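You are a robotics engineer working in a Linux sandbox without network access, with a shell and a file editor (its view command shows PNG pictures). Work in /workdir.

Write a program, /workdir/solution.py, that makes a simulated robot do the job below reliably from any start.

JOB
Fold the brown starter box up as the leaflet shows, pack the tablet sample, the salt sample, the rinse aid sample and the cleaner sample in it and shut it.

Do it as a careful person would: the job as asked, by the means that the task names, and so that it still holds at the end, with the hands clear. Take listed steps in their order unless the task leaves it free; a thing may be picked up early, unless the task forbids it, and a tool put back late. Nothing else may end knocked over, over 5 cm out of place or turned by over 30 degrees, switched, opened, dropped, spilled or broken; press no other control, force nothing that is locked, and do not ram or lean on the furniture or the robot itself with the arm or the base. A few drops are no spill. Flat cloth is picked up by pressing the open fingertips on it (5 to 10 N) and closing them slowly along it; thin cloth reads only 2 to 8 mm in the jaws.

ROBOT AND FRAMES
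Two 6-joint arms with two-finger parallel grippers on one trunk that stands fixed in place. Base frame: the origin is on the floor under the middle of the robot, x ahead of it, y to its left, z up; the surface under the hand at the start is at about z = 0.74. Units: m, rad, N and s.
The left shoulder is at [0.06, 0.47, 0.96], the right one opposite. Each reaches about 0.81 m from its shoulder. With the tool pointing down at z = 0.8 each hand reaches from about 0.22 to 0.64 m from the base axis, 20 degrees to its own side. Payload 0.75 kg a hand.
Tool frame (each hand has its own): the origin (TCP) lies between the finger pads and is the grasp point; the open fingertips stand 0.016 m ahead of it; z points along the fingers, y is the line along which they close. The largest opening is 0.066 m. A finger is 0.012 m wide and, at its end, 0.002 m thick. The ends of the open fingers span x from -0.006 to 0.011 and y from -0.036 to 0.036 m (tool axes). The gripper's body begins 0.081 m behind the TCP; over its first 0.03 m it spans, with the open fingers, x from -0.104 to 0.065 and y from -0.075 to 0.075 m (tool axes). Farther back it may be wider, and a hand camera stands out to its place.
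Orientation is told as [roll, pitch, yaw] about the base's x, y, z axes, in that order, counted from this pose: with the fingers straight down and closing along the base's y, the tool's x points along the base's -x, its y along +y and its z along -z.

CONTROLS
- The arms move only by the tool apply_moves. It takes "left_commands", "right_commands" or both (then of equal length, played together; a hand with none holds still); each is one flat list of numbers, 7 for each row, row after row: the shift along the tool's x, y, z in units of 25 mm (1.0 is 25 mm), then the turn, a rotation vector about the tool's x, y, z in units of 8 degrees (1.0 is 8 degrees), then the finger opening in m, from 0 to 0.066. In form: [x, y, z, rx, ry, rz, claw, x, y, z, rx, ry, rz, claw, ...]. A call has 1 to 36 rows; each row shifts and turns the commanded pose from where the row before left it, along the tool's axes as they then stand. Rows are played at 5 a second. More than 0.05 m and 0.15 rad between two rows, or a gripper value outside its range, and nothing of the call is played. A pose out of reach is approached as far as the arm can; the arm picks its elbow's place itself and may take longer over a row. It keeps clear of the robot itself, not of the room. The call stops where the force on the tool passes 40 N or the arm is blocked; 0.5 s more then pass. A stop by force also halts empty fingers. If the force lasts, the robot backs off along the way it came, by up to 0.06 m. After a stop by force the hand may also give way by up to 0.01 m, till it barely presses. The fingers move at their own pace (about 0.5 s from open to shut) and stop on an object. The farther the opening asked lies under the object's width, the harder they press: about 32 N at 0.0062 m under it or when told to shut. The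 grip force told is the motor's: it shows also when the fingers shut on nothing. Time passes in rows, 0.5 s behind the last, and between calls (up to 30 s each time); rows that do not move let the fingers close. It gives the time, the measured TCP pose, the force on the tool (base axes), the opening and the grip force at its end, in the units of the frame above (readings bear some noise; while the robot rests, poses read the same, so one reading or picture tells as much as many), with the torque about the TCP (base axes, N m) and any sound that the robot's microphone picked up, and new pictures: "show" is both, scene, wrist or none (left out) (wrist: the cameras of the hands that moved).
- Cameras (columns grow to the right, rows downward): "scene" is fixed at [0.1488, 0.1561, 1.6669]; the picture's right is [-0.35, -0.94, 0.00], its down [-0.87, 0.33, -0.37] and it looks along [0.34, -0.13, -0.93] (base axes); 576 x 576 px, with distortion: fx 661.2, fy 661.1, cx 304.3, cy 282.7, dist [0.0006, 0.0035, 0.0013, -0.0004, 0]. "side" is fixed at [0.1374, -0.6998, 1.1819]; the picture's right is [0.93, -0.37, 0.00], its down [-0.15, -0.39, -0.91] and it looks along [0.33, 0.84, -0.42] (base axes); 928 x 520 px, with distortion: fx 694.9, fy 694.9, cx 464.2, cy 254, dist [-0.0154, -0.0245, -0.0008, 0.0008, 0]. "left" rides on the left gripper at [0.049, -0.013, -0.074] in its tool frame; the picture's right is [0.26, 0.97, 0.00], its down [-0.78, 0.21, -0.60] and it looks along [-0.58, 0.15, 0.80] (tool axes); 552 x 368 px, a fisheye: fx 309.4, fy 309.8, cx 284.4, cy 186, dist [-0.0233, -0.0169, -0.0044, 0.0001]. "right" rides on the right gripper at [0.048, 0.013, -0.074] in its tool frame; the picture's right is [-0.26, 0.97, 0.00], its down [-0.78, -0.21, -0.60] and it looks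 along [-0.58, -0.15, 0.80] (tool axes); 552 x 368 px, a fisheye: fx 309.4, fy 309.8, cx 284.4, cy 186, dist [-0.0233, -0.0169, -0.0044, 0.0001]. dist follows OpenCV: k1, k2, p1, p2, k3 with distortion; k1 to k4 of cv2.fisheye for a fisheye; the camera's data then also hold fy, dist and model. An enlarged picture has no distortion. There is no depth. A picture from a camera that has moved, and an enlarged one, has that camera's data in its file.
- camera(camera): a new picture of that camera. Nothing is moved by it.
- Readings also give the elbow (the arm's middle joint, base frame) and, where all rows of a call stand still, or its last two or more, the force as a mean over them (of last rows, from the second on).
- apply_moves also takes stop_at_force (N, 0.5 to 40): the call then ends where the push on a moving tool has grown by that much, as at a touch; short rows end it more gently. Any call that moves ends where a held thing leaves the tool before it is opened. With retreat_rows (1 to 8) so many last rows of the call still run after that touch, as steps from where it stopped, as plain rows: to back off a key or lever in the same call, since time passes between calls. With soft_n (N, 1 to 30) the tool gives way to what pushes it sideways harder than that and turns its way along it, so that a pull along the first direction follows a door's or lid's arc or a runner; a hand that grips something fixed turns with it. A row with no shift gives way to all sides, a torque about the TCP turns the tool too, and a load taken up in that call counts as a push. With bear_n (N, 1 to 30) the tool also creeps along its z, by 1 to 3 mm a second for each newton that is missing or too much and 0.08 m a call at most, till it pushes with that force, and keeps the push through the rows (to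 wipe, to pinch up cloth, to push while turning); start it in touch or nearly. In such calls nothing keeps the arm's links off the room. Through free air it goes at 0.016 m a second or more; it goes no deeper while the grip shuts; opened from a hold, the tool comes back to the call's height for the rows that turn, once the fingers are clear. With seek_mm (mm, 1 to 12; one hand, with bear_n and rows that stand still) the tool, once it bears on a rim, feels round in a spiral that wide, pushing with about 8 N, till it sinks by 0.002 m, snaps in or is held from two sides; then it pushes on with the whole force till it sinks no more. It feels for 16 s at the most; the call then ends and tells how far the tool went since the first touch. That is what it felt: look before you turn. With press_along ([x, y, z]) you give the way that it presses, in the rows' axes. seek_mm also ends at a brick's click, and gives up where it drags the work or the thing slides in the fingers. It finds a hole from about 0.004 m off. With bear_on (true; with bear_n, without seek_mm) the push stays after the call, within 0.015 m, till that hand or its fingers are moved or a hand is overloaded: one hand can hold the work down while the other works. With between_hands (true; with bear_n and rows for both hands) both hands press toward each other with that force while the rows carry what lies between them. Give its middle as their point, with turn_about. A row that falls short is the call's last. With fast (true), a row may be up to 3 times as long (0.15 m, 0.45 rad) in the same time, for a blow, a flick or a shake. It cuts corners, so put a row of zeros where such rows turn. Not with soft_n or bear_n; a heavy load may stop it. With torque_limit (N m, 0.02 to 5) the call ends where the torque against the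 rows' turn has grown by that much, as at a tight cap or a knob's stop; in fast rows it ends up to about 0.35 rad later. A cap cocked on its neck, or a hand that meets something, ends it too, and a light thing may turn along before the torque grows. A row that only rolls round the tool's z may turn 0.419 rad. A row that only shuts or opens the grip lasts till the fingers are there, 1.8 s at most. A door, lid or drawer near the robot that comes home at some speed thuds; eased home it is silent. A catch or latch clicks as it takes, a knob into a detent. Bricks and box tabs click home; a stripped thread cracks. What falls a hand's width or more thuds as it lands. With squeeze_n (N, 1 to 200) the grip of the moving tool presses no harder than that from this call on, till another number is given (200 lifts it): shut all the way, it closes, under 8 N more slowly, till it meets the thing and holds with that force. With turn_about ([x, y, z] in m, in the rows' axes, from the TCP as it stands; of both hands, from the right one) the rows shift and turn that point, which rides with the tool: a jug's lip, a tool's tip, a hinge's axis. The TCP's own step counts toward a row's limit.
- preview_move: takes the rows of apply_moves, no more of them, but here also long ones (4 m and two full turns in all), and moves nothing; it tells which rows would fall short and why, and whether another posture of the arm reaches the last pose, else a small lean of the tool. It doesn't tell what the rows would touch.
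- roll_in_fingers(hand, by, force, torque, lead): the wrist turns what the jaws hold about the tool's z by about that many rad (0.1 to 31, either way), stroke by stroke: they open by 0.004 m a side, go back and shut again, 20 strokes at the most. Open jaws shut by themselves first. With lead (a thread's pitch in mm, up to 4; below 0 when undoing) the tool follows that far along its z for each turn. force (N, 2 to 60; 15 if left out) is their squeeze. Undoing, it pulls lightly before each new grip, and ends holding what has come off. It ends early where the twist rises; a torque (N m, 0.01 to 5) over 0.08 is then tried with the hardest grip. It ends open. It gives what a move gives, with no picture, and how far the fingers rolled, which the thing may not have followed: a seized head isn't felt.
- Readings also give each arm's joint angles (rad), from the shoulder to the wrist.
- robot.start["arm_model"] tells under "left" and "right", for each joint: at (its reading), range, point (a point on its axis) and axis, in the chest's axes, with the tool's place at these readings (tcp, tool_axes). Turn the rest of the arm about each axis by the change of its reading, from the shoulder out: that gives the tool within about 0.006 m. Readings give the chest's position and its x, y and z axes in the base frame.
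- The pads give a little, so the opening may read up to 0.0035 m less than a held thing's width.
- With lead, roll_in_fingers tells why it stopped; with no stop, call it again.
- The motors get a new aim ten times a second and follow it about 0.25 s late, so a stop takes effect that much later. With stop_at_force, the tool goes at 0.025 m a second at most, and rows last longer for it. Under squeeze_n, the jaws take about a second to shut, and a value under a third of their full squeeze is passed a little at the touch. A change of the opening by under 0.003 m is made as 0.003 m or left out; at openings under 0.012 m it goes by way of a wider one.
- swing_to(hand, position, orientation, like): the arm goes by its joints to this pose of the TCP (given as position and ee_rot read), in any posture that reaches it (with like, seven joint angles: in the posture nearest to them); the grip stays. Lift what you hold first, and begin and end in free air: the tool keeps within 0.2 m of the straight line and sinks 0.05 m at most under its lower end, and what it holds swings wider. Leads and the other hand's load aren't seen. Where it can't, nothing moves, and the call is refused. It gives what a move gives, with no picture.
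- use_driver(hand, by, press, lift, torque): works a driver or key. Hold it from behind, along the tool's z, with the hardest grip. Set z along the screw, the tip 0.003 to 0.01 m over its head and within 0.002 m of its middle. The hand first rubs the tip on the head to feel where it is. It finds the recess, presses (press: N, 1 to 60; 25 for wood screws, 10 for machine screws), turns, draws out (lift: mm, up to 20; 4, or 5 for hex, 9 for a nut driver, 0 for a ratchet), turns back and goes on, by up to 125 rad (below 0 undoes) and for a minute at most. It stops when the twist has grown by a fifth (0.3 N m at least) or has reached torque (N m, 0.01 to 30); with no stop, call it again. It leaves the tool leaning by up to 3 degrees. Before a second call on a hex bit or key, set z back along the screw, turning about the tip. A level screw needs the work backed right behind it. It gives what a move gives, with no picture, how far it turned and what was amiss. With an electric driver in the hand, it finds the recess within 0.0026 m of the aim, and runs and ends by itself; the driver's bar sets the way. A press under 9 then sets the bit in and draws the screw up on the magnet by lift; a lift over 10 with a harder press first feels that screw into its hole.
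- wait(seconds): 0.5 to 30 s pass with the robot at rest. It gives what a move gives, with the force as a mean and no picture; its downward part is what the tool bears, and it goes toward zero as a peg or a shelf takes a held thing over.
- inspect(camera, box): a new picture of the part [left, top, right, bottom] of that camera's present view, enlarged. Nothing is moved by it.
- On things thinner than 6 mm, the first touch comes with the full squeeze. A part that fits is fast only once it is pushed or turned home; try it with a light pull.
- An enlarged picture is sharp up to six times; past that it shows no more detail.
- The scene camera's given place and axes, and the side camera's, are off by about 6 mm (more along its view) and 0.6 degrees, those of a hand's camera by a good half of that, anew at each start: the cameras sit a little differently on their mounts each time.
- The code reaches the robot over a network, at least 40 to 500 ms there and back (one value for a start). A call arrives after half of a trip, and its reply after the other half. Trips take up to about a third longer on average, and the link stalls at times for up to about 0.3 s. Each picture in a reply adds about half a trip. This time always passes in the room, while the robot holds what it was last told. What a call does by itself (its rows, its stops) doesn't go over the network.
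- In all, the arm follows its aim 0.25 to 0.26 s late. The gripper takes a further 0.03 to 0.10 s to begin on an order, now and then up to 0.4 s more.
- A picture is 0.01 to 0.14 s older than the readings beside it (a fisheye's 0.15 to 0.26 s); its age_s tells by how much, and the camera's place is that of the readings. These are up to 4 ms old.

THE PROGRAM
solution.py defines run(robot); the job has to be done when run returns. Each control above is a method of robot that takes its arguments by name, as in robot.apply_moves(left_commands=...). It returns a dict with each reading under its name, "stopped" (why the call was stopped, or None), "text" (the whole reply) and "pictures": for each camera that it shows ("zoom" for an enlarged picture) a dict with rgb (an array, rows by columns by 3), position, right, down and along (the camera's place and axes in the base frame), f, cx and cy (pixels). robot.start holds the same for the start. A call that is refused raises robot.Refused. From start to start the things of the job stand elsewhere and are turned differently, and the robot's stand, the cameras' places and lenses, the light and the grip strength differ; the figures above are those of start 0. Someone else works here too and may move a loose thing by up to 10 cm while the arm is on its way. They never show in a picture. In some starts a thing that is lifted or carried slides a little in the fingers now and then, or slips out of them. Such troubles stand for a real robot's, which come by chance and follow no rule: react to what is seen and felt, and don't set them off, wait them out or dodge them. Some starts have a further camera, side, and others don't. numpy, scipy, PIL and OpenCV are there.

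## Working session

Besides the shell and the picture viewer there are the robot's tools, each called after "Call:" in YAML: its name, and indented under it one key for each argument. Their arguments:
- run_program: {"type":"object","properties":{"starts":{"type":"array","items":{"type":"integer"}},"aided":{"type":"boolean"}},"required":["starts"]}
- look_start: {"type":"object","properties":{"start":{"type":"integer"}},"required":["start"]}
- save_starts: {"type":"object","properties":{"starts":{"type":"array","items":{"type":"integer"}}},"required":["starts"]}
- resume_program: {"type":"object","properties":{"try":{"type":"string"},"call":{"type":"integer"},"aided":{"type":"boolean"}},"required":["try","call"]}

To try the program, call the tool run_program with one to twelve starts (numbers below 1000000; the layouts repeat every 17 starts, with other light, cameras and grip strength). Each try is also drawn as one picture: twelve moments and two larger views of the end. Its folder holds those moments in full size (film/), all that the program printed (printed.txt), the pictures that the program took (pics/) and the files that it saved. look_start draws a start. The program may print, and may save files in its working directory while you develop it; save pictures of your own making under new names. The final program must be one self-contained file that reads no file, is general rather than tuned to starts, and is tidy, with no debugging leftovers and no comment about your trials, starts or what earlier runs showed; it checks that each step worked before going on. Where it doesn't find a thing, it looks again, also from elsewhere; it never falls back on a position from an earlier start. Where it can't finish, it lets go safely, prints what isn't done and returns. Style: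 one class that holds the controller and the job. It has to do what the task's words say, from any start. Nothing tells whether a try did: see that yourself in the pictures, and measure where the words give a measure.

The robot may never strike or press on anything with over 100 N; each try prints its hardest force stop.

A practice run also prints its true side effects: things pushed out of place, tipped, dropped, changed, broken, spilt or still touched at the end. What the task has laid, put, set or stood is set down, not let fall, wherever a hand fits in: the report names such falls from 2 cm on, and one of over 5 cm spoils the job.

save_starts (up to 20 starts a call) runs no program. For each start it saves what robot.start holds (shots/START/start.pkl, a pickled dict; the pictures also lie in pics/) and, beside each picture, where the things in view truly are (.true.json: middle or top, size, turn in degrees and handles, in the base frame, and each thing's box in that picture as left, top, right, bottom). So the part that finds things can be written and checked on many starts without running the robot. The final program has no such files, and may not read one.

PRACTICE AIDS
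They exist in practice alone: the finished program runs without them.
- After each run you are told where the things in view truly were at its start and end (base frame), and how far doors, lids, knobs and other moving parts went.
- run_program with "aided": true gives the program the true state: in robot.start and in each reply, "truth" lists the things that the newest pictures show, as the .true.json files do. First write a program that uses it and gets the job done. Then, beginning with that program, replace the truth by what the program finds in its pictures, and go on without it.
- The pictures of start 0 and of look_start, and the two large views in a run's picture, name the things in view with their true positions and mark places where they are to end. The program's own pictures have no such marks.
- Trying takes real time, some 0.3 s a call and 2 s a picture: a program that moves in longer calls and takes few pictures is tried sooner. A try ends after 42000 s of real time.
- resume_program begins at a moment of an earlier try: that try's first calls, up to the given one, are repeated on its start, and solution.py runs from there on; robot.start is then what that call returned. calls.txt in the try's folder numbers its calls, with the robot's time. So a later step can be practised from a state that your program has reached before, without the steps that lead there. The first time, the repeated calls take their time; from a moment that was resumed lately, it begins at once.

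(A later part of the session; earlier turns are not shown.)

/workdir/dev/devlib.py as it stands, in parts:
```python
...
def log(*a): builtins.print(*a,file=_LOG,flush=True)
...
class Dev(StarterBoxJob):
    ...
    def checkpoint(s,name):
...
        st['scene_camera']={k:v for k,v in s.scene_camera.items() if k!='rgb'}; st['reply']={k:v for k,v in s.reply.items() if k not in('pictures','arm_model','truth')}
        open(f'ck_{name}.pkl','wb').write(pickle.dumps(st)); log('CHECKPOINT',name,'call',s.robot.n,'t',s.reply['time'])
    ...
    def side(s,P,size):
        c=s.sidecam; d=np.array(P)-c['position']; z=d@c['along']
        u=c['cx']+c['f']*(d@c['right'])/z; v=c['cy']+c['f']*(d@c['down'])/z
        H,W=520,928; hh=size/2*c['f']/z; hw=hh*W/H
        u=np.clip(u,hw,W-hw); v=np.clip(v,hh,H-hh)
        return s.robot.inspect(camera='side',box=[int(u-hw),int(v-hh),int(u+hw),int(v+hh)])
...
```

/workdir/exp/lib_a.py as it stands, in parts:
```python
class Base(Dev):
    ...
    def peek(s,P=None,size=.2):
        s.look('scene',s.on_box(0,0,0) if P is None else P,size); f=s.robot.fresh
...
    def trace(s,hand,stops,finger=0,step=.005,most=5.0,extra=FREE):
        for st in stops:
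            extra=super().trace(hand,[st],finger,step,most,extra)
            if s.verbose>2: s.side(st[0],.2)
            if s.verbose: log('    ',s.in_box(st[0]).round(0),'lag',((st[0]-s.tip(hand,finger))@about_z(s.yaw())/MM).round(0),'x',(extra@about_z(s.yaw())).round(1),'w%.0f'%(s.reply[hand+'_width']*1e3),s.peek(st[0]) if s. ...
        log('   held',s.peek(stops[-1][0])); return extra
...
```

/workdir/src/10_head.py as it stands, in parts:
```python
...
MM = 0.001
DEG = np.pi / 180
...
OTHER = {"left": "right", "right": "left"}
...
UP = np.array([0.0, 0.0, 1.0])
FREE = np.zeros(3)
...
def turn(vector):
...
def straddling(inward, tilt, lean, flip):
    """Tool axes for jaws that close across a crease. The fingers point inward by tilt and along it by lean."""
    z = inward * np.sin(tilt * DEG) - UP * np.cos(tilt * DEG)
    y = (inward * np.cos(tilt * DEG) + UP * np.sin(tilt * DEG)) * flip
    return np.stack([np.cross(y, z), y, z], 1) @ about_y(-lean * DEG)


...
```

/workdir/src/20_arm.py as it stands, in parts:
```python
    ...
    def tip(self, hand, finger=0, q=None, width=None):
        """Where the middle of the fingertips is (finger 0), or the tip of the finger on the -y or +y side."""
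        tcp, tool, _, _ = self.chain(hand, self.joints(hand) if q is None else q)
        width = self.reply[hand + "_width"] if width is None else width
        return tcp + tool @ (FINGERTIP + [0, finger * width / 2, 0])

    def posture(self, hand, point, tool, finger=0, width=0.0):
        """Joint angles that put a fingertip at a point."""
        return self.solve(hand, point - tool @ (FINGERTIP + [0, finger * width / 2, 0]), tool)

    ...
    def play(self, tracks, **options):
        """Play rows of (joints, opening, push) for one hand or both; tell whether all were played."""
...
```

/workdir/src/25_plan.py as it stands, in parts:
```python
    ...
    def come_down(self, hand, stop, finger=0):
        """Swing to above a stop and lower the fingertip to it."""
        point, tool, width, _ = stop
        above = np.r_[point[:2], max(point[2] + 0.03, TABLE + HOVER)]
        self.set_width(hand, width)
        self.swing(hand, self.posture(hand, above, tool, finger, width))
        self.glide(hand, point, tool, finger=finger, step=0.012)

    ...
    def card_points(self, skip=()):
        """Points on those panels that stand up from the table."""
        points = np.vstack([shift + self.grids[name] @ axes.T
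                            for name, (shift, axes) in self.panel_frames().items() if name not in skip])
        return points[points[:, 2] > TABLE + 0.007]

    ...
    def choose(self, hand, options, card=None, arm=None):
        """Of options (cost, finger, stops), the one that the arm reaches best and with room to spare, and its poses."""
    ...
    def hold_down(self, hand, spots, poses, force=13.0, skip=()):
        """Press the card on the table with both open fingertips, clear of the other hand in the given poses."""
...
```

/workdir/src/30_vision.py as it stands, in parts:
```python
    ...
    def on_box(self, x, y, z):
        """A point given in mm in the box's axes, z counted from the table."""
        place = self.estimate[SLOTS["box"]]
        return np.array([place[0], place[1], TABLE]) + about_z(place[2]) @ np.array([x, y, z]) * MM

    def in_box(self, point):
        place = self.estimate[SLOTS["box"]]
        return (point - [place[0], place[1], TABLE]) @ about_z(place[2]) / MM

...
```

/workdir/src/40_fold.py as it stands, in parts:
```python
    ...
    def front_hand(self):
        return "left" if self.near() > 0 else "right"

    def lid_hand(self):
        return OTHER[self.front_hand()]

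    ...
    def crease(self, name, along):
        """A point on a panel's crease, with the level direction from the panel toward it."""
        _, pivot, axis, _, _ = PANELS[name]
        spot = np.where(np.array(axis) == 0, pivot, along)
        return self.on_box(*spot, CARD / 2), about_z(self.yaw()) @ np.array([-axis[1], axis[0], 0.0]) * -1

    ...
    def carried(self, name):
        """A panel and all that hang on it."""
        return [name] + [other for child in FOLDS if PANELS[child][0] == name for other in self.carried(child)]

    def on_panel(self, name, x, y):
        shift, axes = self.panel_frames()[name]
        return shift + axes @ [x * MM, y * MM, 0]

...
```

```bash
cd /workdir; cat src/30_vision.py
```

```text
    # ------------------------------------------------------------------ cameras

    @staticmethod
    def given_camera(picture):
        left, _, right = np.linalg.svd(np.stack([picture["right"], picture["down"], picture["along"]], 1))
        return np.array(picture["position"], float), left @ right

    @staticmethod
    def lens(picture, points):
        """Pixels of points given in the camera's axes."""
        x, y, z = points[..., 0], points[..., 1], points[..., 2]
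        if picture.get("model") == "fisheye":
            radius = np.hypot(x, y) + 1e-12
            angle = np.minimum(np.arctan2(radius, z), 1.4)
            scale = angle * np.polyval(np.r_[picture["dist"][::-1], 1], angle ** 2) / radius
            a, b = x * scale, y * scale
        else:
            a, b = x / z, y / z
            if picture.get("model") == "radial":
                k1, k2, p1, p2, k3 = picture["dist"]
                r2 = a * a + b * b
                scale = 1 + r2 * (k1 + r2 * (k2 + r2 * k3))
                a, b = (a * scale + 2 * p1 * a * b + p2 * (r2 + 2 * a * a),
                        b * scale + p1 * (r2 + 2 * b * b) + 2 * p2 * a * b)
        return np.stack([picture["cx"] + picture["f"] * a, picture["cy"] + picture.get("fy", picture["f"]) * b], -1)

    def wrist_mount(self, hand, estimate):
        place, axes = self.mount[hand]
        values = estimate[SLOTS[hand]]
        return place + values[6:9], turn(values[9:12]) @ axes

    def camera_pose(self, view, estimate=None):
        estimate = self.estimate if estimate is None else estimate
        name = view["camera"]
        values = estimate[SLOTS[name]]
        if name == "scene":
            place, axes = self.given_camera(self.scene_camera)
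            return place + values[:3], turn(values[3:]) @ axes
        tcp, tool, _, _ = self.chain(name, view["joints"][name] + values[:6])
        place, axes = self.wrist_mount(name, estimate)
        return tcp + tool @ place, tool @ axes

    def project(self, view, points, estimate=None):
        place, axes = self.camera_pose(view, estimate)
        return self.lens(view, (points - place) @ axes)

    def as_view(self, camera, picture):
        """A picture together with the arms' readings, and the maps that edges are sought in."""
        view = dict(picture, camera=camera)
        view["joints"] = {hand: self.read_joints(hand) for hand in HANDS}
        view["widths"] = {hand: self.reply[hand + "_width"] for hand in HANDS}
        colour = cv2.GaussianBlur(np.asarray(picture["rgb"], np.float32), (0, 0), 0.7)
        view["brown"] = (colour[..., 0] - colour[..., 2]) / (colour.sum(-1) + 60)
        view["light"] = np.log(colour.mean(-1) + 12)
        return view

    def look(self, camera, point=None, size=None):
        """A new view; of the scene camera, with a point, enlarged to the square of that size around it."""
        if point is None:
            return self.as_view(camera, self.robot.camera(camera=camera)["pictures"][camera])
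        whole = dict(self.scene_camera, camera="scene")
        height, width = whole["rgb"].shape[:2]
        u, v = self.project(whole, np.asarray(point))
        half = min(size / 2 * whole["f"] / np.linalg.norm(point - whole["position"]), min(width, height) / 2)
        u, v = np.clip(u, half, width - half), np.clip(v, half, height - half)
        box = [int(u - half), int(v - half), int(u + half), int(v + half)]
        return self.as_view("scene", self.robot.inspect(camera="scene", box=box)["pictures"]["zoom"])

    @staticmethod
    def sample(image, pixels):
        pixels = pixels.astype(np.float32)
        return cv2.remap(image, pixels[..., 0], pixels[..., 1], cv2.INTER_LINEAR, borderMode=cv2.BORDER_REPLICATE)

    def hidden_by_arms(self, view):
        """The pixels that the robot's own arms may cover."""
        mask = np.zeros(view["brown"].shape, np.uint8)
        place, axes = self.camera_pose(view)
        for hand in HANDS:
            q = view["joints"][hand] + self.estimate[SLOTS[hand]][:6]
            parts = self.arm_parts(hand, q, view["widths"][hand])
            if hand == view["camera"]:
                parts = [piece for finger in parts[:2] for piece in (finger[:8], finger[4:])]
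            for part in parts:
                local = (np.vstack([part, ((part[:, None] + part) / 2).reshape(-1, 3)]) - place) @ axes
                local = local[local[:, 2] > 0.004]
                if len(local) > 2:
                    pixels = np.clip(self.lens(view, local), -4000, 4000).astype(np.int32)
                    cv2.fillConvexPoly(mask, cv2.convexHull(pixels), 1)
        mask = cv2.dilate(mask, np.ones((7, 7), np.uint8))
        mask[:3], mask[-3:], mask[:, :3], mask[:, -3:] = 1, 1, 1, 1
        if view.get("model") == "fisheye":
            v, u = np.indices(mask.shape)
            mask[np.hypot(u - view["cx"], v - view["cy"]) > 0.95 * view["f"]] = 1
        return mask.astype(np.float32)

    # ------------------------------------------------------------------ the box as a model

    @staticmethod
    def cut_edges():
        """Points along the cut edges of each panel, with their outward directions."""
        edges = {}
        for name, (_, _, _, corners, cuts) in PANELS.items():
            corners = np.array(corners, float)
            points, normals = [], []
            for cut in cuts:
                a, b = corners[int(cut, 16)], corners[(int(cut, 16) + 1) % len(corners)]
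                normal = unit([b[1] - a[1], a[0] - b[0], 0])
                normal *= np.sign(normal[:2] @ ((a + b) / 2 - corners.mean(0)))
                count = max(1, int(np.linalg.norm(b - a) / 4))
                for share in (np.arange(count) + 0.5) / count:
                    points.append([*(a + (b - a) * share), 0])
                    normals.append(normal)
            if points:
                edges[name] = np.array(points) * MM, np.array(normals)
        return edges

    def panel_frames(self, estimate=None):
        """For each panel, the shift and the turn that take its flat coordinates into the room."""
        estimate = self.estimate if estimate is None else estimate
        x, y, yaw = estimate[SLOTS["box"]]
        frames = {"base": (np.array([x, y, TABLE + CARD * MM / 2]), about_z(yaw))}
        for name in FOLDS:
            parent, pivot, axis, _, _ = PANELS[name]
            pivot = np.array([*pivot, 0]) * MM
            fold = turn(np.array([*axis, 0]) * estimate[SLOTS[name]][0])
            shift, axes = frames[parent]
            frames[name] = shift + axes @ (pivot - fold @ pivot), axes @ fold
        return frames

    def on_box(self, x, y, z):
        """A point given in mm in the box's axes, z counted from the table."""
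        place = self.estimate[SLOTS["box"]]
        return np.array([place[0], place[1], TABLE]) + about_z(place[2]) @ np.array([x, y, z]) * MM

    def in_box(self, point):
        place = self.estimate[SLOTS["box"]]
        return (point - [place[0], place[1], TABLE]) @ about_z(place[2]) / MM

    def yaw(self):
        return self.estimate[SLOTS["box"]][2]

    def covered(self, points, eye, frames, skip):
        """Which points lie behind a panel as seen from eye."""
        hidden = np.zeros(len(points), bool)
        for name, (shift, axes) in frames.items():
            if name == skip:
                continue
            local, origin = (points - shift) @ axes / MM, (eye - shift) @ axes / MM
            behind = local[:, 2] * np.sign(origin[2]) < 0
            share = origin[2] / np.where(behind, origin[2] - local[:, 2], 1)
            hit = origin[:2] + (local[:, :2] - origin[:2]) * share[:, None]
            hull = cv2.convexHull(np.array(PANELS[name][3], np.float32))[:, 0]
            along = unit(np.roll(hull, -1, 0) - hull)
            offset = hit[:, None] - hull
            inside = (along[:, 0] * offset[..., 1] - along[:, 1] * offset[..., 0]).min(1) > -2
            hidden |= behind & inside
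        return hidden

    def seek_steps(self, view, pixels, normals, reach, image, least, mask=None):
        """Along each normal, the strongest drop of the image within reach; tells where and whether found."""
        steps = np.arange(-reach - 3, reach + 3.1, 0.5)
        line = pixels[:, None] + normals[:, None] * steps[:, None]
        profile = self.sample(image, line)
        drop = cv2.GaussianBlur(profile[:, :-4] - profile[:, 4:], (5, 1), 1.0)
        if mask is not None:
            blocked = self.sample(mask, line)
            drop[blocked[:, :-4] + blocked[:, 4:] > 0] = 0
        peak = np.zeros(drop.shape, bool)
        peak[:, 1:-1] = (drop[:, 1:-1] >= drop[:, :-2]) & (drop[:, 1:-1] > drop[:, 2:])
        best = np.argmax(drop * peak / (1 + (steps[2:-2] / reach) ** 2), 1).clip(1, drop.shape[1] - 2)
        a, b, c = (drop[np.arange(len(best)), best + k] for k in (-1, 0, 1))
        offset = steps[best + 2] + 0.25 * np.clip((a - c) / np.minimum(a + c - 2 * b, -1e-9), -1, 1)
        return pixels + normals * offset[:, None], b > least

    def image_normals(self, view, local, along, outward):
        """Pixels of edge points in the camera's axes, and the outward normals of the edges in the picture."""
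        pixels = self.lens(view, local)
        tangent = unit(self.lens(view, local + along * 1e-4) - pixels)
        normals = np.stack([tangent[:, 1], -tangent[:, 0]], 1)
        side = ((self.lens(view, local + outward * 1e-4) - pixels) * normals).sum(1)
        return pixels, normals * np.sign(side)[:, None], np.abs(side) / 0.1

    def match_card(self, view, reach):
        """Pair the visible cut edges of the model with edges in the picture."""
        eye, camera = self.camera_pose(view)
        frames = self.panel_frames()
        mask = self.hidden_by_arms(view)
        names, flat, world, along, outward = [], [], [], [], []
        for name, (points, normals) in self.edges.items():
            shift, axes = frames[name]
            face = np.sign((eye - shift) @ axes[:, 2]) * CARD * MM / 2
            points = points + [0, 0, face]
            spots = shift + points @ axes.T
            free = ~self.covered(spots, eye, frames, name)
            beyond = spots + normals @ axes.T * 4 * MM + unit(spots - eye) * 0.3
            free &= ~self.covered(beyond, eye, frames, name)
            names += [name] * free.sum()
            flat.append(points[free])
            world.append(spots[free])
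            outward.append(normals[free] @ axes.T)
            along.append(np.cross(axes[:, 2], outward[-1]))
        names, flat = np.array(names), np.vstack(flat)
        local = (np.vstack(world) - eye) @ camera
        pixels, normals, scale = self.image_normals(view, local, np.vstack(along) @ camera, np.vstack(outward) @ camera)
        seen = (local[:, 2] > 0.02) & (self.sample(mask, pixels[None])[0] == 0)
        if not seen.any():
            return None
        targets, found = self.seek_steps(view, pixels[seen], normals[seen], reach, view["brown"], 0.025, mask)
        names, flat = names[seen], flat[seen]
        groups = [(name, np.flatnonzero(names == name)) for name in np.unique(names)]

        def misses(estimate):
            spots, placed = np.empty_like(flat), self.panel_frames(estimate)
            for name, rows in groups:
                spots[rows] = placed[name][0] + flat[rows] @ placed[name][1].T
            return ((self.project(view, spots, estimate) - targets) * normals[seen]).sum(1)

        return dict(misses=misses, found=found, names=names, targets=targets, weight=1.0, view=view)

    def match_fingers(self, view, reach):
        """Pair the outlines of a hand's own fingertips with the picture: this ties its camera to them."""
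        hand = view["camera"]
        points, along = [], []
        for side in (-1, 1):
            for a, b in np.array(FINGER_OUTLINE) * MM:
                for share in np.linspace(0.15, 0.9, 6):
                    points.append((a + (b - a) * share + [0, view["widths"][hand] / 2, 0]) * [1, side, 1])
                    along.append(unit(b - a) * [1, side, 1])
        points, along = np.array(points), np.array(along)
        place, axes = self.wrist_mount(hand, self.estimate)
        inside = np.array([1.0, 36.5, 5.0]) * MM * np.c_[np.ones(36), np.sign(points[:, 1]), np.ones(36)]
        pixels, normals, _ = self.image_normals(view, (points - place) @ axes, along @ axes, (points - inside) @ axes)
        targets, found = self.seek_steps(view, pixels, normals, min(reach, 25), -view["light"], 0.15)

        def misses(estimate):
            place, axes = self.wrist_mount(hand, estimate)
            return ((self.lens(view, (points - place) @ axes) - targets) * normals).sum(1)

        return dict(misses=misses, found=found, names=np.array(["finger"] * 36), targets=targets, weight=0.5, view=view)

    def refine(self, views, free, reaches, prior=None, spread=None, fingers=False):
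        """Move the free unknowns till the model's edges lie on those in the views; returns the last pairing."""
        index = np.arange(len(SPREAD))
        columns = np.concatenate([index[SLOTS[name]] for name in free])
        prior = self.estimate.copy() if prior is None else prior
        spread = SPREAD if spread is None else spread
        matches = []
        for reach in reaches:
            matches = [self.match_card(view, reach) for view in views]
            if fingers:
                matches += [self.match_fingers(view, reach) for view in views if view["camera"] in free[:2]
                            and view["camera"] != "scene"]
            matches = [match for match in matches if match and match["found"].any()]
            scale = max(0.7, reach / 6)
            for match in matches:
                base = match["misses"](self.estimate)
                idle = np.concatenate([index[SLOTS[name]] for name in ("left", "right", "scene")
                                       if name != match["view"]["camera"]])
                match["slope"] = np.stack([base * 0 if column in idle else
                                           (match["misses"](self.estimate + 1e-5 * (index == column)) - base) / 1e-5
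                                           for column in columns], 1)
            for _ in range(4):
                normal = np.diag(spread[columns] ** -2.0)
                pull = (self.estimate - prior)[columns] * spread[columns] ** -2.0
                for match in matches:
                    misses = match["misses"](self.estimate)
                    weights = match["weight"] * match["found"] / (1 + (misses / scale) ** 2) / (3 * scale) ** 2
                    normal += match["slope"].T @ (match["slope"] * weights[:, None])
                    pull += match["slope"].T @ (weights * misses)
                self.estimate[columns] -= np.linalg.solve(normal, pull)
        for match in matches:
            match["good"] = match["found"] & (np.abs(match["misses"](self.estimate)) < 1.5)
        return matches

    @staticmethod
    def agreement(matches):
        """The share of the model's visible edge points that the pictures bear out."""
        return sum(match["good"].sum() for match in matches) / max(30, sum(len(match["good"]) for match in matches))

    def table_map(self, view, image, height, cell, x_range=(0.12, 0.86), y_range=(-0.55, 0.55)):
        """An image redrawn as a map of the level at that height above the table: rows along x, columns along y."""
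        x, y = np.meshgrid(np.arange(*x_range, cell), np.arange(*y_range, cell), indexing="ij")
        pixels = self.project(view, np.stack([x, y, np.full_like(x, TABLE + height)], -1))
        inside = ((pixels > 0) & (pixels < np.array(image.shape[1::-1]) - 1)).all(-1)
        return self.sample(image, pixels), inside, x, y

    def spot_blank(self, view):
        """Search the whole table for the outline of the flat blank."""
        cell = 0.004
        brown, inside, x, y = self.table_map(view, view["brown"], 0.0, cell, (0.0, 0.86), (-0.7, 0.7))
        inside &= self.table_map(view, self.hidden_by_arms(view), 0.0, cell, (0.0, 0.86), (-0.7, 0.7))[0] == 0
        low, high = np.percentile(brown[inside & (x > 0.3) & (x < 0.65) & (np.abs(y) < 0.22)], (15, 85))
        card = (np.clip((brown - (low + high) / 2) / (high - low) * 4, -1, 1) * (inside & (x > 0.22))).astype(np.float32)
        best = (-np.inf,)
        for yaw in np.arange(0, 360, 3) * DEG:
            shape = np.zeros((131, 131), np.uint8)
            for _, _, _, corners, _ in PANELS.values():
                corners = (np.array(corners) - [0, 59]) @ about_z(yaw)[:2, :2].T * MM / cell + 65
                cv2.fillPoly(shape, [np.round(corners[:, ::-1] * 8).astype(np.int32)], 1, shift=3)
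            pattern = 2.0 * shape - cv2.dilate(shape, np.ones((9, 9), np.uint8))
            pattern -= 0.7 * cv2.erode(shape, np.ones((9, 9), np.uint8))
            score = cv2.filter2D(card, -1, pattern.astype(np.float32), borderType=cv2.BORDER_CONSTANT)
            at = np.unravel_index(score.argmax(), score.shape)
            best = max(best, (score[at], *(np.array([x[at], y[at]]) - about_z(yaw)[:2, 1] * 0.059), wrap(yaw)))
        self.estimate[SLOTS["box"]] = best[1:]
        return self.agreement(self.refine([view], ["box"], (10, 6, 4, 3)))

    def survey_postures(self, hand):
        """Postures that show the blank to a hand's camera while they exercise every joint."""
        side, middle = SIDE[hand], self.on_box(0, 50, 0)
        for heading, tilt, roll, distance in ((50, 8, -110, 0.17), (95, 35, -130, 0.13), (50, 42, -70, 0.13),
                                              (5, 35, -10, 0.13), (50, 0, -10, 0.10), (100, 35, -20, 0.16),
                                              (50, 40, 40, 0.19), (5, 30, 100, 0.12), (50, 8, 100, 0.18),
                                              (95, 30, 70, 0.12)):
            tool = attitude(-side * heading, tilt, -side * roll)
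            point = middle - tool[:, 2] * distance
            point[0] = max(point[0], 0.29)
            point[2] = max(point[2], TABLE + 0.11)
            for _ in range(20):
                q = self.posture(hand, point, tool)
                if self.in_range(q) and q[2] > 0.6:
                    yield q
                    break
                point = point + unit((SHOULDER[hand] - point) * [0.3, 1, 0]) * 0.012

    def calibrate(self):
        """Find the blank, and from views of it the true joint angles and the true places of the cameras."""
        for hand in HANDS:
            self.swing(hand, self.parked(hand))
        self.spot_blank(self.look("scene"))
        views = [self.look("scene", self.on_box(0, 59, 0), 0.56)]
        for hand in HANDS:
            for q in self.survey_postures(hand):
                self.swing(hand, q)
                self.reply = self.robot.wait(seconds=0.5)
                views.append(self.look(hand))
            self.swing(hand, self.parked(hand))
        return self.fit_survey(views)

    def fit_survey(self, views):
        prior = np.zeros(len(SPREAD))
        prior[SLOTS["box"]] = self.estimate[SLOTS["box"]]
        matches = self.refine(views, ["left", "right", "scene", "box"], (60, 45, 30, 18, 10, 6, 4, 3), prior, fingers=True)
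        for hand in HANDS:
            self.aim[hand] = self.aim[hand] + self.estimate[SLOTS[hand]][:6]
        return matches
```

```bash
cd /workdir; cat dev/devlib.py exp/lib_a.py; for i in 3 4 5; do echo "## f$i"; cat exp/f$i.py; done; cat dev/mk.py dev/last.sh dev/off.py dev/mont.py; ls runs | tail -5
```

```text
import pickle, builtins, time
np.set_printoptions(precision=2,suppress=True,linewidth=200)
_LOG=open('log.txt','w') if not globals().get('OFFLINE') else None
def log(*a): builtins.print(*a,file=_LOG,flush=True)
TN={'front wall':'front','wall top':'top','inner wall':'inner','back wall':'back','lid':'lid','lid flap':'flap'}
for _s,_m in(('right','+'),('left','-')): TN.update({_s+' side':'side'+_m,_s+' front ear':'ear'+_m,_s+' back ear':'rear'+_m,_s+' lid wing':'wing'+_m})
class Spy:
    def __init__(s,r,n=0): s.r=r; s.n=n; s.start=r.start; s.Refused=r.Refused; s.T={}; s.fresh={}; s.note(r.start)
    def note(s,r):
        t=r.get('truth') or []
        if isinstance(t,dict): t=t['things']
        s.fresh={}
        for x in t:
            n=x['name'].replace('brown starter box ',''); s.fresh[TN.get(n,n.replace('brown starter ',''))]=x
        s.T.update(s.fresh)
    def __getattr__(s,k):
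        def f(**a):
            r=getattr(s.r,k)(**a); s.n+=1
            if r.get('pictures'): s.note(r)
            if r.get('stopped'): log('   STOP call',s.n,r['stopped'][:150])
            for l in r.get('text','').split('\n'):
                if any(w in l for w in('sound','heard','click','short','microphone')): log('   TEXT call',s.n,l[:200])
            return r
        return f
KEEP=('estimate','sent','aim','heading','trim','push','width','mount','scene_camera')
class Dev(StarterBoxJob):
    def __init__(s,robot,state=None):
        s.shots=0; s.views=[]
        if state is None: super().__init__(Spy(robot))
        else:
            st=pickle.loads(state); s.__dict__.update(st); s.robot=Spy(robot,st['_n']); s.edges=s.cut_edges(); s.grids=s.panel_grids()
            s.scene_camera['rgb']=np.zeros((576,576,3),np.uint8)
    def checkpoint(s,name):
        st={k:v for k,v in s.__dict__.items() if k not in('robot','edges','grids','views','shots')}; st['_n']=s.robot.n
        st['scene_camera']={k:v for k,v in s.scene_camera.items() if k!='rgb'}; st['reply']={k:v for k,v in s.reply.items() if k not in('pictures','arm_model','truth')}
        open(f'ck_{name}.pkl','wb').write(pickle.dumps(st)); log('CHECKPOINT',name,'call',s.robot.n,'t',s.reply['time'])
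    def as_view(s,camera,picture):
        v=super().as_view(camera,picture); s.views.append(dict({k:x for k,x in v.items() if k not in('brown','light')},T=dict(s.robot.T),fresh=list(s.robot.fresh),est=s.estimate.copy(),n=s.robot.n)); return v
    def dump(s): pickle.dump(dict(views=s.views,mount=s.mount,scene_camera=s.scene_camera,estimate=s.estimate),open('views.pkl','wb'))
    def rep(s,h,f=0,tag=''):
        q=s.joints(h); p=s.in_box(s.tip(h,f)); a=s.in_box(s.tip(h,f,s.aim[h],s.width[h]))
        log('t%.0f c%d'%(s.reply['time'],s.robot.n),tag,h,'aim',a.round(1),'tip',p.round(1),'dq',np.degrees(q-s.aim[h]).round(1),'F',s.reply[h+'_contact_force'],'w',s.reply[h+'_width'])
    def truth(s,P=None,size=0.36,tag=''):
        v=s.look('scene',s.on_box(0,0,0) if P is None else P,size); t=s.robot.fresh
        log('   TRUE',tag,{k:x['now'] for k,x in t.items() if 'now' in x and abs(x['now'])>0.5},[t['box'][k] for k in('centre','yaw','tilt')] if 'box' in t else ''); return v
    def adopt(s):
        T=s.robot.T; b=T['box']; yaw=b['yaw']*DEG
        s.estimate[SLOTS['box']]=[*b['centre'][:2],yaw]
        for k in FOLDS:
            if k in T: s.estimate[SLOTS[k]]=T[k]['now']*DEG
    def side(s,P,size):
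        c=s.sidecam; d=np.array(P)-c['position']; z=d@c['along']
        u=c['cx']+c['f']*(d@c['right'])/z; v=c['cy']+c['f']*(d@c['down'])/z
        H,W=520,928; hh=size/2*c['f']/z; hw=hh*W/H
        u=np.clip(u,hw,W-hw); v=np.clip(v,hh,H-hh)
        return s.robot.inspect(camera='side',box=[int(u-hw),int(v-hh),int(u+hw),int(v+hh)])
    def overlay(s,view,matches=(),scale=1,arms=False,wire=False):
        im=cv2.resize(np.ascontiguousarray(view['rgb'][:,:,::-1]),None,fx=scale,fy=scale,interpolation=cv2.INTER_CUBIC)
        px=lambda q:(int((q[0]+.5)*scale),int((q[1]+.5)*scale))
        if arms:
            m=cv2.resize(s.hidden_by_arms(view),None,fx=scale,fy=scale)>0.5; cs,_=cv2.findContours(m.astype(np.uint8),cv2.RETR_LIST,cv2.CHAIN_APPROX_NONE); cv2.drawContours(im,cs,-1,(255,255,0),1)
        if wire:
            for n,(sh,ax) in s.panel_frames().items():
                c=np.array(PANELS[n][3],float); c=np.vstack([np.linspace(a,b,6) for a,b in zip(c,np.roll(c,-1,0))]); P=sh+np.c_[c,c[:,0]*0]*MM@ax.T
                cv2.polylines(im,[np.array([px(q) for q in s.project(view,P)])],True,(255,255,255),1)
        for m in matches:
            if m['view'] is view:
                for q,g,f in zip(m['targets'],m['good'],m['found']): cv2.circle(im,px(q),1,(0,255,0) if g else (0,0,255) if f else (255,0,0),-1)
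        return im
def devrun(robot,cls,state=None):
    d=cls(robot,state)
    if state is None and 'side' in robot.start['pictures']: d.sidecam={k:v for k,v in robot.start['pictures']['side'].items() if k!='rgb'}
    try: d.main()
    except Exception:
        import traceback; log(traceback.format_exc()); builtins.print('EXC')
    finally: d.dump()
class Base(Dev):
    verbose=True; only=None; cracks=False
    def note_choice(s,hand,cost,finger,stops,poses,lacks):
        t=stops[0][1]; log('  choice',hand,'cost %.0f'%cost,'lacks',lacks.round(0),'at',s.in_box(stops[0][0]).round(0),'z',(t[:,2]@about_z(s.yaw())).round(2),'q',np.degrees(poses[0][0]).round(0))
    def peek(s,P=None,size=.2):
        s.look('scene',s.on_box(0,0,0) if P is None else P,size); f=s.robot.fresh
        return {k:round(x['now']) for k,x in f.items() if 'now' in x and abs(x['now'])>1.5 and (s.only is None or k in s.only)}
    def trace(s,hand,stops,finger=0,step=.005,most=5.0,extra=FREE):
        for st in stops:
            extra=super().trace(hand,[st],finger,step,most,extra)
            if s.verbose>2: s.side(st[0],.2)
            if s.verbose: log('    ',s.in_box(st[0]).round(0),'lag',((st[0]-s.tip(hand,finger))@about_z(s.yaw())/MM).round(0),'x',(extra@about_z(s.yaw())).round(1),'w%.0f'%(s.reply[hand+'_width']*1e3),s.peek(st[0]) if s.verbose>1 else '')
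        log('   held',s.peek(stops[-1][0])); return extra
    def withdraw(s,hand,way=FREE):
        super().withdraw(hand,way)
    def park(s,hand):
        if s.in_box(s.tip(hand))[2]<140: s.peek(s.tip(hand)-UP*.09,.3); s.adopt()
        super().park(hand)
    def state(s,tag=''): log('STATE',tag,'t%.0f'%s.reply['time'],{k:round(s.angle(k)) for k in FOLDS if abs(s.angle(k))>1},s.estimate[SLOTS['box']].round(3).tolist())
    def survey(s,z=120,ys=(-70,150),tag=''):
        for h,y in zip((s.front_hand(),s.lid_hand()),ys):
            p=s.on_box(0,y,z); s.swing(h,s.posture(h,p,attitude(s.bearing(h,p),30)))
        s.robot.wait(seconds=.5)
        for c in('left','right'): s.look(c)
        for h in HANDS: s.swing(h,s.parked(h))
        s.look('scene',s.on_box(0,59,0),.5); s.adopt()
        log('STATE',tag,'t%.0f'%s.reply['time'],{k:round(s.robot.T[k]['now']) for k in FOLDS if k in s.robot.T and abs(s.robot.T[k]['now'])>1},s.robot.T['box']['centre'][:2],s.robot.T['box']['yaw'])
    def note_crack(s,h,a,P):
        if s.cracks or not P: log('    crack',a,'P%.0f'%P,'w%.1f'%(s.reply[h+'_width']*1e3),'g%.0f'%s.reply[h+'_grip_force'],'F%.0f'%np.linalg.norm(s.reply[h+'_contact_force']),s.in_box(s.tip(h)).round(0))
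## f3
class Exp(Base):
    def main(s):
        s.verbose=0; F,B=s.front_hand(),s.lid_hand(); s.only=('front','top','inner','side-','side+','back')
        s.drag(np.array([.39,0.0,np.pi]),{F:(0,-30),B:(0,170)}); s.state()
        s.crack(F,'inner',0,.042,36); s.state('crack')
        s.fold_over(F,'front',0,s.on_panel('inner',0,-165.5),100,[(abs(y+10)/8+abs(x)/10,(x,y)) for x in(0,) for y in(-10,0,10,20,30)],4); s.state()
        s.checkpoint('raised')
        if s.angle('front')<30: return
        s.verbose=2; s.roll_front([(abs(y-40)/8+abs(x)/10,(x,y)) for x in(-15,0,15) for y in(40,50,58)])
        s.state(); s.survey(); s.checkpoint('front')
## f4
class Exp(Base):
    def clamp(s,h,f,inside):
        s.checkpoint('clamp'); 
        def go(tilt,w,cmd):
            p,t,_,_=inside(-73,14,tilt,w,(0,0)); q0=s.aim[h]; q=s.posture(h,p,t,f,w)
            s.play({h:[(q0+(q-q0)*a,cmd,FREE) for a in(.33,.66,1,1)]})
            log('  tilt',tilt,'cmd',cmd,'w%.1f'%(s.reply[h+'_width']*1e3),'g%.0f'%s.reply[h+'_grip_force'],s.in_box(s.tip(h,-f)).round(0),s.peek(p))
        go(-5,.022,.019)
        for t in(0,5,10,15,20,10,0): go(t,s.reply[h+'_width'],0.0)
    def main(s):
        s.verbose=2; F,B=s.front_hand(),s.lid_hand(); s.only=('front','top','inner')
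        s.roll_front([(abs(y-40)/8+abs(x)/10,(x,y)) for x in(-15,0,15) for y in(40,50,58)])
        s.state(); s.survey(); s.checkpoint('front')
## f5
class Exp(Base):
    def main(s):
        h=s.front_hand(); B=OTHER[h]; s.only=('front','top','inner','side+','side-','ear+','ear-'); inward=s.crease('front',0)[1]
        level=turn(np.cross(inward,UP)*5*DEG)@s.chain(h,s.aim[h])[1]; f=-1 if level[:,1]@inward>0 else 1
        def go(tilt,cmd,P=0,**o):
            t=turn(np.cross(inward,UP)*tilt*DEG)@level; p=s.on_box(0,-73,47)+t[:,2]*.035; q0=s.aim[h]; w=max(s.reply[h+'_width'],cmd) if not cmd else cmd
            q=s.posture(h,p,t,f,w); s.play({h:[(q0+(q-q0)*a,cmd,-UP*P) for a in(.33,.66,1,1)]},**o)
            log('  tilt',tilt,'cmd',cmd,'w%.1f'%(s.reply[h+'_width']*1e3),'g%.0f'%s.reply[h+'_grip_force'],'F%.0f'%np.linalg.norm(s.reply[h+'_contact_force']),s.in_box(s.tip(h,-f)).round(0),s.peek(p))
        def see(tag):
            v=s.look(B); ims=[]
            for x in(-50,50):
                u,w=s.project(v,s.on_box(x,-60,12)); r=s.robot.inspect(camera=B,box=[int(max(u-60,0)),int(max(w-40,0)),int(u+60),int(w+40)]); ims.append(r['pictures']['zoom']['rgb'])
            cv2.imwrite(f'see_{tag}.png',np.hstack(ims)[:,:,::-1])
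        s.play({B:[(s.aim[B],OPEN,s.push[B]*.3)]})
        go(-5,.02); see('a'); go(-3,0.0,squeeze_n=6); see('b')
        for w in(.012,.015,.011): go(0,w)
        see('c'); log({k:s.robot.T[k] for k in('inner','top')})
        s.set_width(h,OPEN)
"""mk.py exp.py [run_dir checkpoint]: builds solution.py for a practice run"""
import sys,glob,pickle,base64,zlib
src=''.join(open(f).read() for f in sorted(glob.glob('src/[1-8]*.py')))+open('dev/devlib.py').read()+''.join(open(f).read() for f in sorted(glob.glob('exp/lib_*.py')))+open(sys.argv[1]).read()
st='None'
if len(sys.argv)>2:
    d=glob.glob(f'runs/{sys.argv[2]}*')[0]; b=open(f'{d}/ck_{sys.argv[3]}.pkl','rb').read(); st=f'__import__("base64").b64decode({base64.b64encode(b)!r})'
    print('resume',d,'call',pickle.loads(b)['_n'])
src+=f'\ndef run(robot): devrun(robot,Exp,{st})\n'
compile(src,'s','exec'); open('solution.py','w').write(src)
#!/bin/bash
cd /workdir; d=$(ls -d runs/* | tail -1); echo $d; cut -c1-${1:-220} $d/log.txt
import glob,pickle,sys
OFFLINE=True
exec(''.join(open(f).read() for f in sorted(glob.glob('/workdir/src/[1-8]*.py')))+open('/workdir/dev/devlib.py').read())
class FakeRobot:
    Refused=Exception
    def __init__(s,start): s.start=start
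def fresh(start): return Dev(FakeRobot(pickle.load(open(f'/workdir/shots/{start}/start.pkl','rb'))))
def loadrun(run):
    d=glob.glob(f'/workdir/runs/{run}*')[0]; D=pickle.load(open(d+'/views.pkl','rb')); j=fresh(0); j.mount=D['mount']; j.scene_camera=D['scene_camera']; j.estimate=D['estimate']; V=[]
    for v in D['views']:
        w=StarterBoxJob.as_view(j,v['camera'],v); w.update(v); V.append(w)
    return j,V
def grid(ims,cols,out='/workdir/view/a.png',scale=1):
    h=max(i.shape[0] for i in ims); w=max(i.shape[1] for i in ims); M=np.zeros((-(-len(ims)//cols)*h,cols*w,3),np.uint8)
    for k,i in enumerate(ims): M[k//cols*h:k//cols*h+i.shape[0],k%cols*w:k%cols*w+i.shape[1]]=i
    cv2.imwrite(out,cv2.resize(M,None,fx=scale,fy=scale,interpolation=cv2.INTER_AREA))
import sys, cv2, numpy as np
def mont(files,out,cols,scale=1.0,label=True):
    ims=[]
    for f in files:
        im=cv2.imread(f)
        if im is None: continue
        im=cv2.resize(im,None,fx=scale,fy=scale,interpolation=cv2.INTER_AREA if scale<1 else cv2.INTER_CUBIC)
        if label: cv2.putText(im,f[-28:],(3,14),0,0.45,(0,255,255),1)
        ims.append(im)
    h=max(i.shape[0] for i in ims); w=max(i.shape[1] for i in ims)
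    rows=(len(ims)+cols-1)//cols
    M=np.zeros((rows*h,cols*w,3),np.uint8)
    for k,i in enumerate(ims):
        M[k//cols*h:k//cols*h+i.shape[0],k%cols*w:k%cols*w+i.shape[1]]=i
    cv2.imwrite(out,M)
if __name__=='__main__':
    mont(sys.argv[4:],sys.argv[1],int(sys.argv[2]),float(sys.argv[3]))
035_start3
036_start3
037_start3
038_start3
039_start3
```

```bash
cd /workdir; cut -c1-200 runs/037*/log.txt; echo; cut -c1-260 runs/039*/log.txt; echo; cut -c1-200 runs/038*/log.txt; echo; ls runs/033* runs/034*; cut -c1-200 runs/033*/log.txt | tail -32
```

```text
  choice left cost 0 lacks [0. 0. 0. 0.] at [  -0. -147.   64.] z [ 0.    0.47 -0.88] q [-31.  27. 109. -42.  37.   3.]
  choice right cost 7 lacks [0. 0. 0. 0.] at [ 0. 40.  7.] z [-0.09 -0.7  -0.71] q [  42.   42.  103.   93.   27. -125.]
     [ -0. -98.  74.] lag [ 1. -2. -0.] x [ 0.6 -0.8  0.6] w48 {'inner': 2, 'top': 21, 'front': 64}
     [  0. -78.  77.] lag [-0. -2. -1.] x [ 0.8 -1.2  0.6] w48 {'inner': 2, 'top': 21, 'front': 78}
     [ -0. -62.  78.] lag [-2. -2. -1.] x [ 0.5 -1.3  0.4] w48 {'inner': 3, 'top': 22, 'front': 89}
     [  0. -48.  73.] lag [-2. -1.  0.] x [ 0.2 -1.2  0.3] w48 {'inner': 8, 'top': 33, 'front': 92}
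     [  0. -39.  63.] lag [-2. -0.  1.] x [-0.1 -1.2  0.6] w45 {'top': 52, 'inner': 12, 'front': 92}
     [ -0. -36.  50.] lag [-2.  1. -1.] x [-1.  -0.1 -0.4] w41 {'top': 52, 'inner': 35, 'front': 92}
     [ -0. -35.  40.] lag [ 2. -1. -6.] x [-1.4  0.7 -2.4] w41 {'top': 44, 'inner': 52, 'front': 92}
     [ -0. -37.  31.] lag [  4.  -3. -10.] x [-1.3  1.  -4.7] w38 {'top': 33, 'inner': 75, 'front': 91}
     [ -0. -40.  22.] lag [-0.  0. 11.] x [ 0.1 -0.7 -0.6] w36 {'inner': 88, 'front': 88, 'top': 56}
   STOP call 554 stopped in row 2 (left hand): the held thing left the tool; the commanded pose is now the measured one
     [  0. -44.  16.] lag [-1. -0.  5.] x [ 0.5 -1.3  1.2] w31 {'inner': 97, 'front': 88, 'top': 51}
   STOP call 556 stopped in row 1 (left hand): the held thing left the tool; the commanded pose is now the measured one
     [ -0. -48.  13.] lag [-2.  0.  0.] x [ 0.1 -0.9  1. ] w28 {'inner': 102, 'front': 89, 'top': 51}
   held {'inner': 102, 'front': 89, 'top': 51}
CHECKPOINT clamp call 558 t 870.5
   STOP call 559 stopped in row 4 (left hand): the held thing left the tool; the commanded pose is now the measured one
  tilt -5 cmd 0.019 w18.9 g3 [  1. -53.  11.] {'inner': 114, 'front': 90, 'top': 52}
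  tilt 0 cmd 0.0 w8.0 g31 [  1. -60.  11.] {'inner': 121, 'front': 91, 'top': 58}
  tilt 5 cmd 0.0 w8.5 g32 [  4. -62.  12.] {'inner': 121, 'front': 91, 'top': 58}
  tilt 10 cmd 0.0 w9.2 g33 [  4. -63.  12.] {'inner': 121, 'front': 91, 'top': 58}
  tilt 15 cmd 0.0 w10.3 g33 [  4. -63.  13.] {'front': 90, 'inner': 121, 'top': 57}
  tilt 20 cmd 0.0 w12.6 g33 [  4. -61.  14.] {'front': 90, 'inner': 120, 'top': 54}
  tilt 10 cmd 0.0 w8.5 g33 [  3. -64.  12.] {'inner': 120, 'front': 91, 'top': 59}
  tilt 0 cmd 0.0 w8.0 g31 [  1. -65.  12.] {'inner': 119, 'front': 90, 'top': 60}
STATE  t899 {'front': 52, 'top': 33, 'inner': 71, 'side+': 87, 'ear+': 85, 'rear+': 82, 'side-': 85, 'ear-': 84, 'rear-': 78, 'wing-': 20} [0.396, 0.013, 3.124]
STATE  t907 {'front': 52, 'top': 33, 'inner': 71, 'side+': 87, 'ear+': 85, 'rear+': 82, 'side-': 85, 'ear-': 84, 'rear-': 78} [0.396, 0.013] 179.0
CHECKPOINT front call 588 t 907.2

  tilt -5 cmd 0.02 w21.6 g11 F13 [ -9. -66.  11.] {'inner': 112, 'front': 91, 'top': 51, 'ear+': 91, 'ear-': 91, 'side+': 87, 'side-': 87}
  tilt -3 cmd 0.0 w21.6 g7 F12 [ -9. -66.  11.] {'inner': 112, 'front': 91, 'top': 50, 'ear+': 91, 'ear-': 91, 'side+': 87, 'side-': 87}
  tilt 0 cmd 0.012 w21.2 g6 F16 [ -9. -67.  11.] {'inner': 112, 'front': 91, 'top': 50, 'ear+': 91, 'ear-': 91, 'side+': 87, 'side-': 87}
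  tilt 0 cmd 0.015 w21.2 g6 F14 [ -9. -67.  11.] {'inner': 112, 'front': 91, 'top': 50, 'ear+': 91, 'ear-': 91, 'side+': 87, 'side-': 87}
  tilt 0 cmd 0.011 w21.2 g5 F15 [ -8. -67.  12.] {'inner': 112, 'front': 91, 'top': 50, 'ear+': 91, 'ear-': 91, 'side+': 87, 'side-': 87}
{'inner': {'name': 'brown starter box inner wall', 'centre': [0.405, 0.073, 0.77], 'handles': [[0.405, 0.068, 0.757]], 'moves': 'turns', 'axis': [1.0, -0.03, 0.0], 'pivot': [0.405, 0.081, 0.791], 'now': 112.2, 'shut_open': [90.0, 0.0]}, 'top': {'name': 'brown 

   STOP call 559 stopped in row 4 (left hand): the held thing left the tool; the commanded pose is now the measured one
  tilt -5 cmd 0.02 w20.5 g2 F3 [  1. -54.  11.] {'inner': 113, 'front': 89, 'top': 51}
  tilt -5 cmd 0.0 w9.2 g14 F14 [  0. -62.  11.] {'inner': 122, 'front': 91, 'top': 57}
  tilt -10 cmd 0.0 w10.3 g17 F13 [  1. -64.  10.] {'inner': 120, 'front': 91, 'top': 60}
  tilt -15 cmd 0.0 w13.3 g16 F12 [  2. -65.   9.] {'inner': 119, 'front': 91, 'top': 60}
  tilt -20 cmd 0.0 w16.6 g17 F14 [  3. -66.   7.] {'inner': 119, 'front': 91, 'top': 60}
  tilt -25 cmd 0.0 w20.0 g17 F20 [  3. -66.   5.] {'inner': 119, 'front': 91, 'top': 61}
  tilt -25 cmd 0.0 w20.0 g15 F29 [  4. -67.   2.] {'front': 91, 'inner': 119, 'top': 61}
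  tilt -10 cmd 0.0 w10.8 g15 F13 [  3. -65.   2.] {'front': 91, 'inner': 119, 'top': 60}
  tilt 0 cmd 0.0 w8.5 g13 F19 [  3. -65.   2.] {'front': 90, 'inner': 119, 'top': 60}
   STOP call 578 stopped in row 10 (left hand): the force on the tool passed its limit at 40 N (the readings are from after the stop); the commanded pose is now the me
STATE  t897 {'front': 84, 'top': 31, 'inner': 105, 'back': 7, 'side+': 88, 'ear+': 89, 'rear+': 81, 'side-': 88, 'ear-': 89, 'rear-': 78, 'wing-': 20} [0.389, 0.022, 3.142]
CHECKPOINT front call 582 t 897.3

runs/033_start3:
calls.txt
ck_front.pkl
film
film.png
log.txt
pics
printed.txt
solution.py
views.pkl

runs/034_start3:
calls.txt
ck_raised.pkl
film
film.png
log.txt
pics
printed.txt
solution.py
views.pkl
  choice left cost 0 lacks [0. 0. 0. 0.] at [  -0. -171.    3.] z [-0.    0.37 -0.93] q [-33.  31. 112. -38.  30.  -3.]
  choice right cost 40 lacks [0. 0. 8. 7.] at [ 0. 40.  7.] z [ 0.08 -0.7  -0.71] q [  40.   47.   90.   71.   40. -115.]
     [  -0. -164.    3.] lag [-2.  1.  1.] x [-0.6  0.5 -0.4] w27 {'inner': -2, 'top': 5, 'side+': 85}
     [  -0. -158.   30.] lag [ -5. -10.  -3.] x [-0.7 -1.2 -0.8] w27 {'top': 9, 'side+': 85}
     [  -0. -145.   54.] lag [-1. -2.  1.] x [-0.5 -1.9 -0.1] w27 {'top': 9, 'side+': 85}
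     [  -0. -126.   73.] lag [-0.  1.  1.] x [-0.5 -1.9  0.1] w27 {'top': 9, 'side+': 85, 'side-': 74}
     [  -0. -102.   86.] lag [-0.  3.  4.] x [-0.5 -1.8  1.1] w27 {'top': 9, 'side+': 85, 'side-': 74}
     [  0. -76.  77.] lag [ 2.  1. -2.] x [-0.3 -1.7  0.6] w27 {'side+': 85, 'top': 9, 'side-': 74}
     [ -0. -63.  77.] lag [-5. -5.  0.] x [-0.4 -2.5  1. ] w27 {'side+': 85, 'side-': 74, 'top': 9}
     [  0. -50.  72.] lag [1. 2. 1.] x [-0.4 -2.4  1.3] w27 {'side+': 85, 'side-': 74, 'top': 9}
     [ -0. -41.  62.] lag [2. 5. 3.] x [-0.5 -1.7  1.7] w27 {'side+': 85, 'side-': 74, 'top': 9}
     [  0. -37.  49.] lag [3. 8. 5.] x [-0.6 -0.7  2.4] w27 {'top': 9, 'side+': 85, 'side-': 74}
     [ -0. -37.  41.] lag [4. 5. 2.] x [-0.6 -0.1  2.5] w20 {'top': 9, 'side+': 85, 'side-': 74}
     [ -0. -37.  41.] lag [2. 1. 0.] x [-0.4 -0.1  2.6] w0 {'top': 9, 'side+': 85, 'side-': 74}
   held {'top': 9, 'side+': 85, 'side-': 74}
     [  0. -37.  51.] lag [ 2.  4. -1.] x [-0.9  1.   1.9] w0 {'top': 9, 'side+': 85, 'side-': 74}
     [  0. -37.  51.] lag [-5. -6.  1.] x [-0.7 -0.1  2.7] w56 {'top': 9, 'side+': 85, 'side-': 74}
     [  0. -37.  49.] lag [-1. -2.  1.] x [-0.5 -0.8  3.3] w56 {'top': 9, 'side+': 85, 'side-': 74}
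     [  0. -37.  42.] lag [3. 3. 1.] x [-0.3 -0.4  3.4] w40 {'top': 9, 'side+': 85, 'side-': 74}
     [ -0. -39.  34.] lag [ 1.  3. -1.] x [-0.7  0.3  2.7] w34 {'top': 9, 'side+': 85, 'side-': 74}
     [ -0. -44.  27.] lag [ 2.  0. -2.] x [-0.6  0.4  2. ] w28 {'top': 9, 'side+': 85, 'side-': 74}
     [  0. -51.  21.] lag [ 2. -1. -4.] x [-0.6  0.5  0.8] w22 {'top': 9, 'side+': 85, 'side-': 74}
     [  0. -57.  18.] lag [ 0. -1. -3.] x [-0.6  0.5 -0.1] w15 {'top': 9, 'side+': 85, 'side-': 74}
   held {'top': 9, 'side+': 85, 'side-': 74}
    crack 0 P0 w0.0 g23 F14 [  2. -68.  18.]
STATE  t796 {'top': 9, 'side+': 85, 'ear+': 82, 'rear+': 82, 'side-': 74, 'ear-': 76, 'rear-': 79, 'wing-': 20} [0.392, 0.02, -3.107]
STATE  t804 {'top': 9, 'side+': 85, 'ear+': 82, 'rear+': 82, 'side-': 74, 'ear-': 76, 'rear-': 79, 'wing-': 20} [0.392, 0.02] -178.0
CHECKPOINT front call 537 t 804.2
```

```bash
cd /workdir; cat > exp/f6.py <<'EOF'
class Exp(Base):
    def roll_front(self, spots):
        hand, inward = self.front_hand(), self.crease("front", 0)[1]
        _, y, z = self.in_box(self.on_panel("inner", 0, -165.5))
        way = [(y - 20, z - 12, 28, 48, 0, 0), (-98, 74, 28, 48, 1, 0), (-78, 77, 28, 48, 1.5, 0), (-62, 78, 28, 48, 2, 0),
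               (-48, 73, 28, 52, 2, -1), (-38, 63, 25, 56, 2, -2), (-33, 52, 20, 58, 2, -3), (-32, 43, 15, 58, 2, -3),
               (-33, 35, 10, 54, 1.5, -3), (-35.5, 28, 6, 46, 1, -2.5), (-39, 23, 3, 38, 0, -2), (-43, 20, 0, 32, 0, -1)]
        options = [(abs(lean) / 12, flip,
                    [(self.on_box(0, y, z), straddling(inward, tilt, lean, flip), width * MM, inward * on + UP * up)
                     for y, z, tilt, width, on, up in way]) for flip in (1, -1) for lean in range(-18, 19, 6)]
        finger, stops, poses = self.choose(hand, options, self.card_points(self.carried("front")))
        self.hold_down(OTHER[hand], spots, poses)
        self.come_down(hand, stops[0], finger)
        self.play({hand: [(self.aim[hand], stops[0][2], FREE)]}, squeeze_n=200)
        self.trace(hand, stops[1:], finger)
        self.finger=finger; self.level=stops[-1][1]
    def main(s):
        s.verbose=2; F,B=s.front_hand(),s.lid_hand(); s.only=('front','top','inner','side+','side-')
        s.roll_front([(abs(y-40)/8+abs(x)/10,(x,y)) for x in(-15,0,15) for y in(40,50,58)])
        s.checkpoint('clamp'); s.side(s.on_box(0,-60,30),.2)
        h=F; f=-s.finger; inward=s.crease('front',0)[1]; z0=s.in_box(s.tip(h,f))[2]
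        def go(tilt,cmd,**o):
            t=turn(np.cross(inward,UP)*tilt*DEG)@s.level; p=s.on_box(0,-73,z0); q0=s.aim[h]; w=s.reply[h+'_width']
            q=s.posture(h,p,t,f,w); s.play({h:[(q0+(q-q0)*a,cmd,FREE) for a in(.33,.66,1,1)]},**o)
            log('  tilt',tilt,'cmd %.1f'%(cmd*1e3),'w%.1f'%(s.reply[h+'_width']*1e3),'g%.0f'%s.reply[h+'_grip_force'],s.in_box(s.tip(h,f)).round(0),s.in_box(s.tip(h,-f)).round(0),s.peek(p))
        for t in (0,0,-4,-8,-12,-16,-20,-20):
            go(t,max(s.reply[h+'_width']-.004,.0))
        s.side(s.on_box(0,-60,30),.2)
        s.checkpoint('end')
EOF
python3 dev/mk.py exp/f6.py 035 raised
```

```text
resume runs/035_start3 call 527
```

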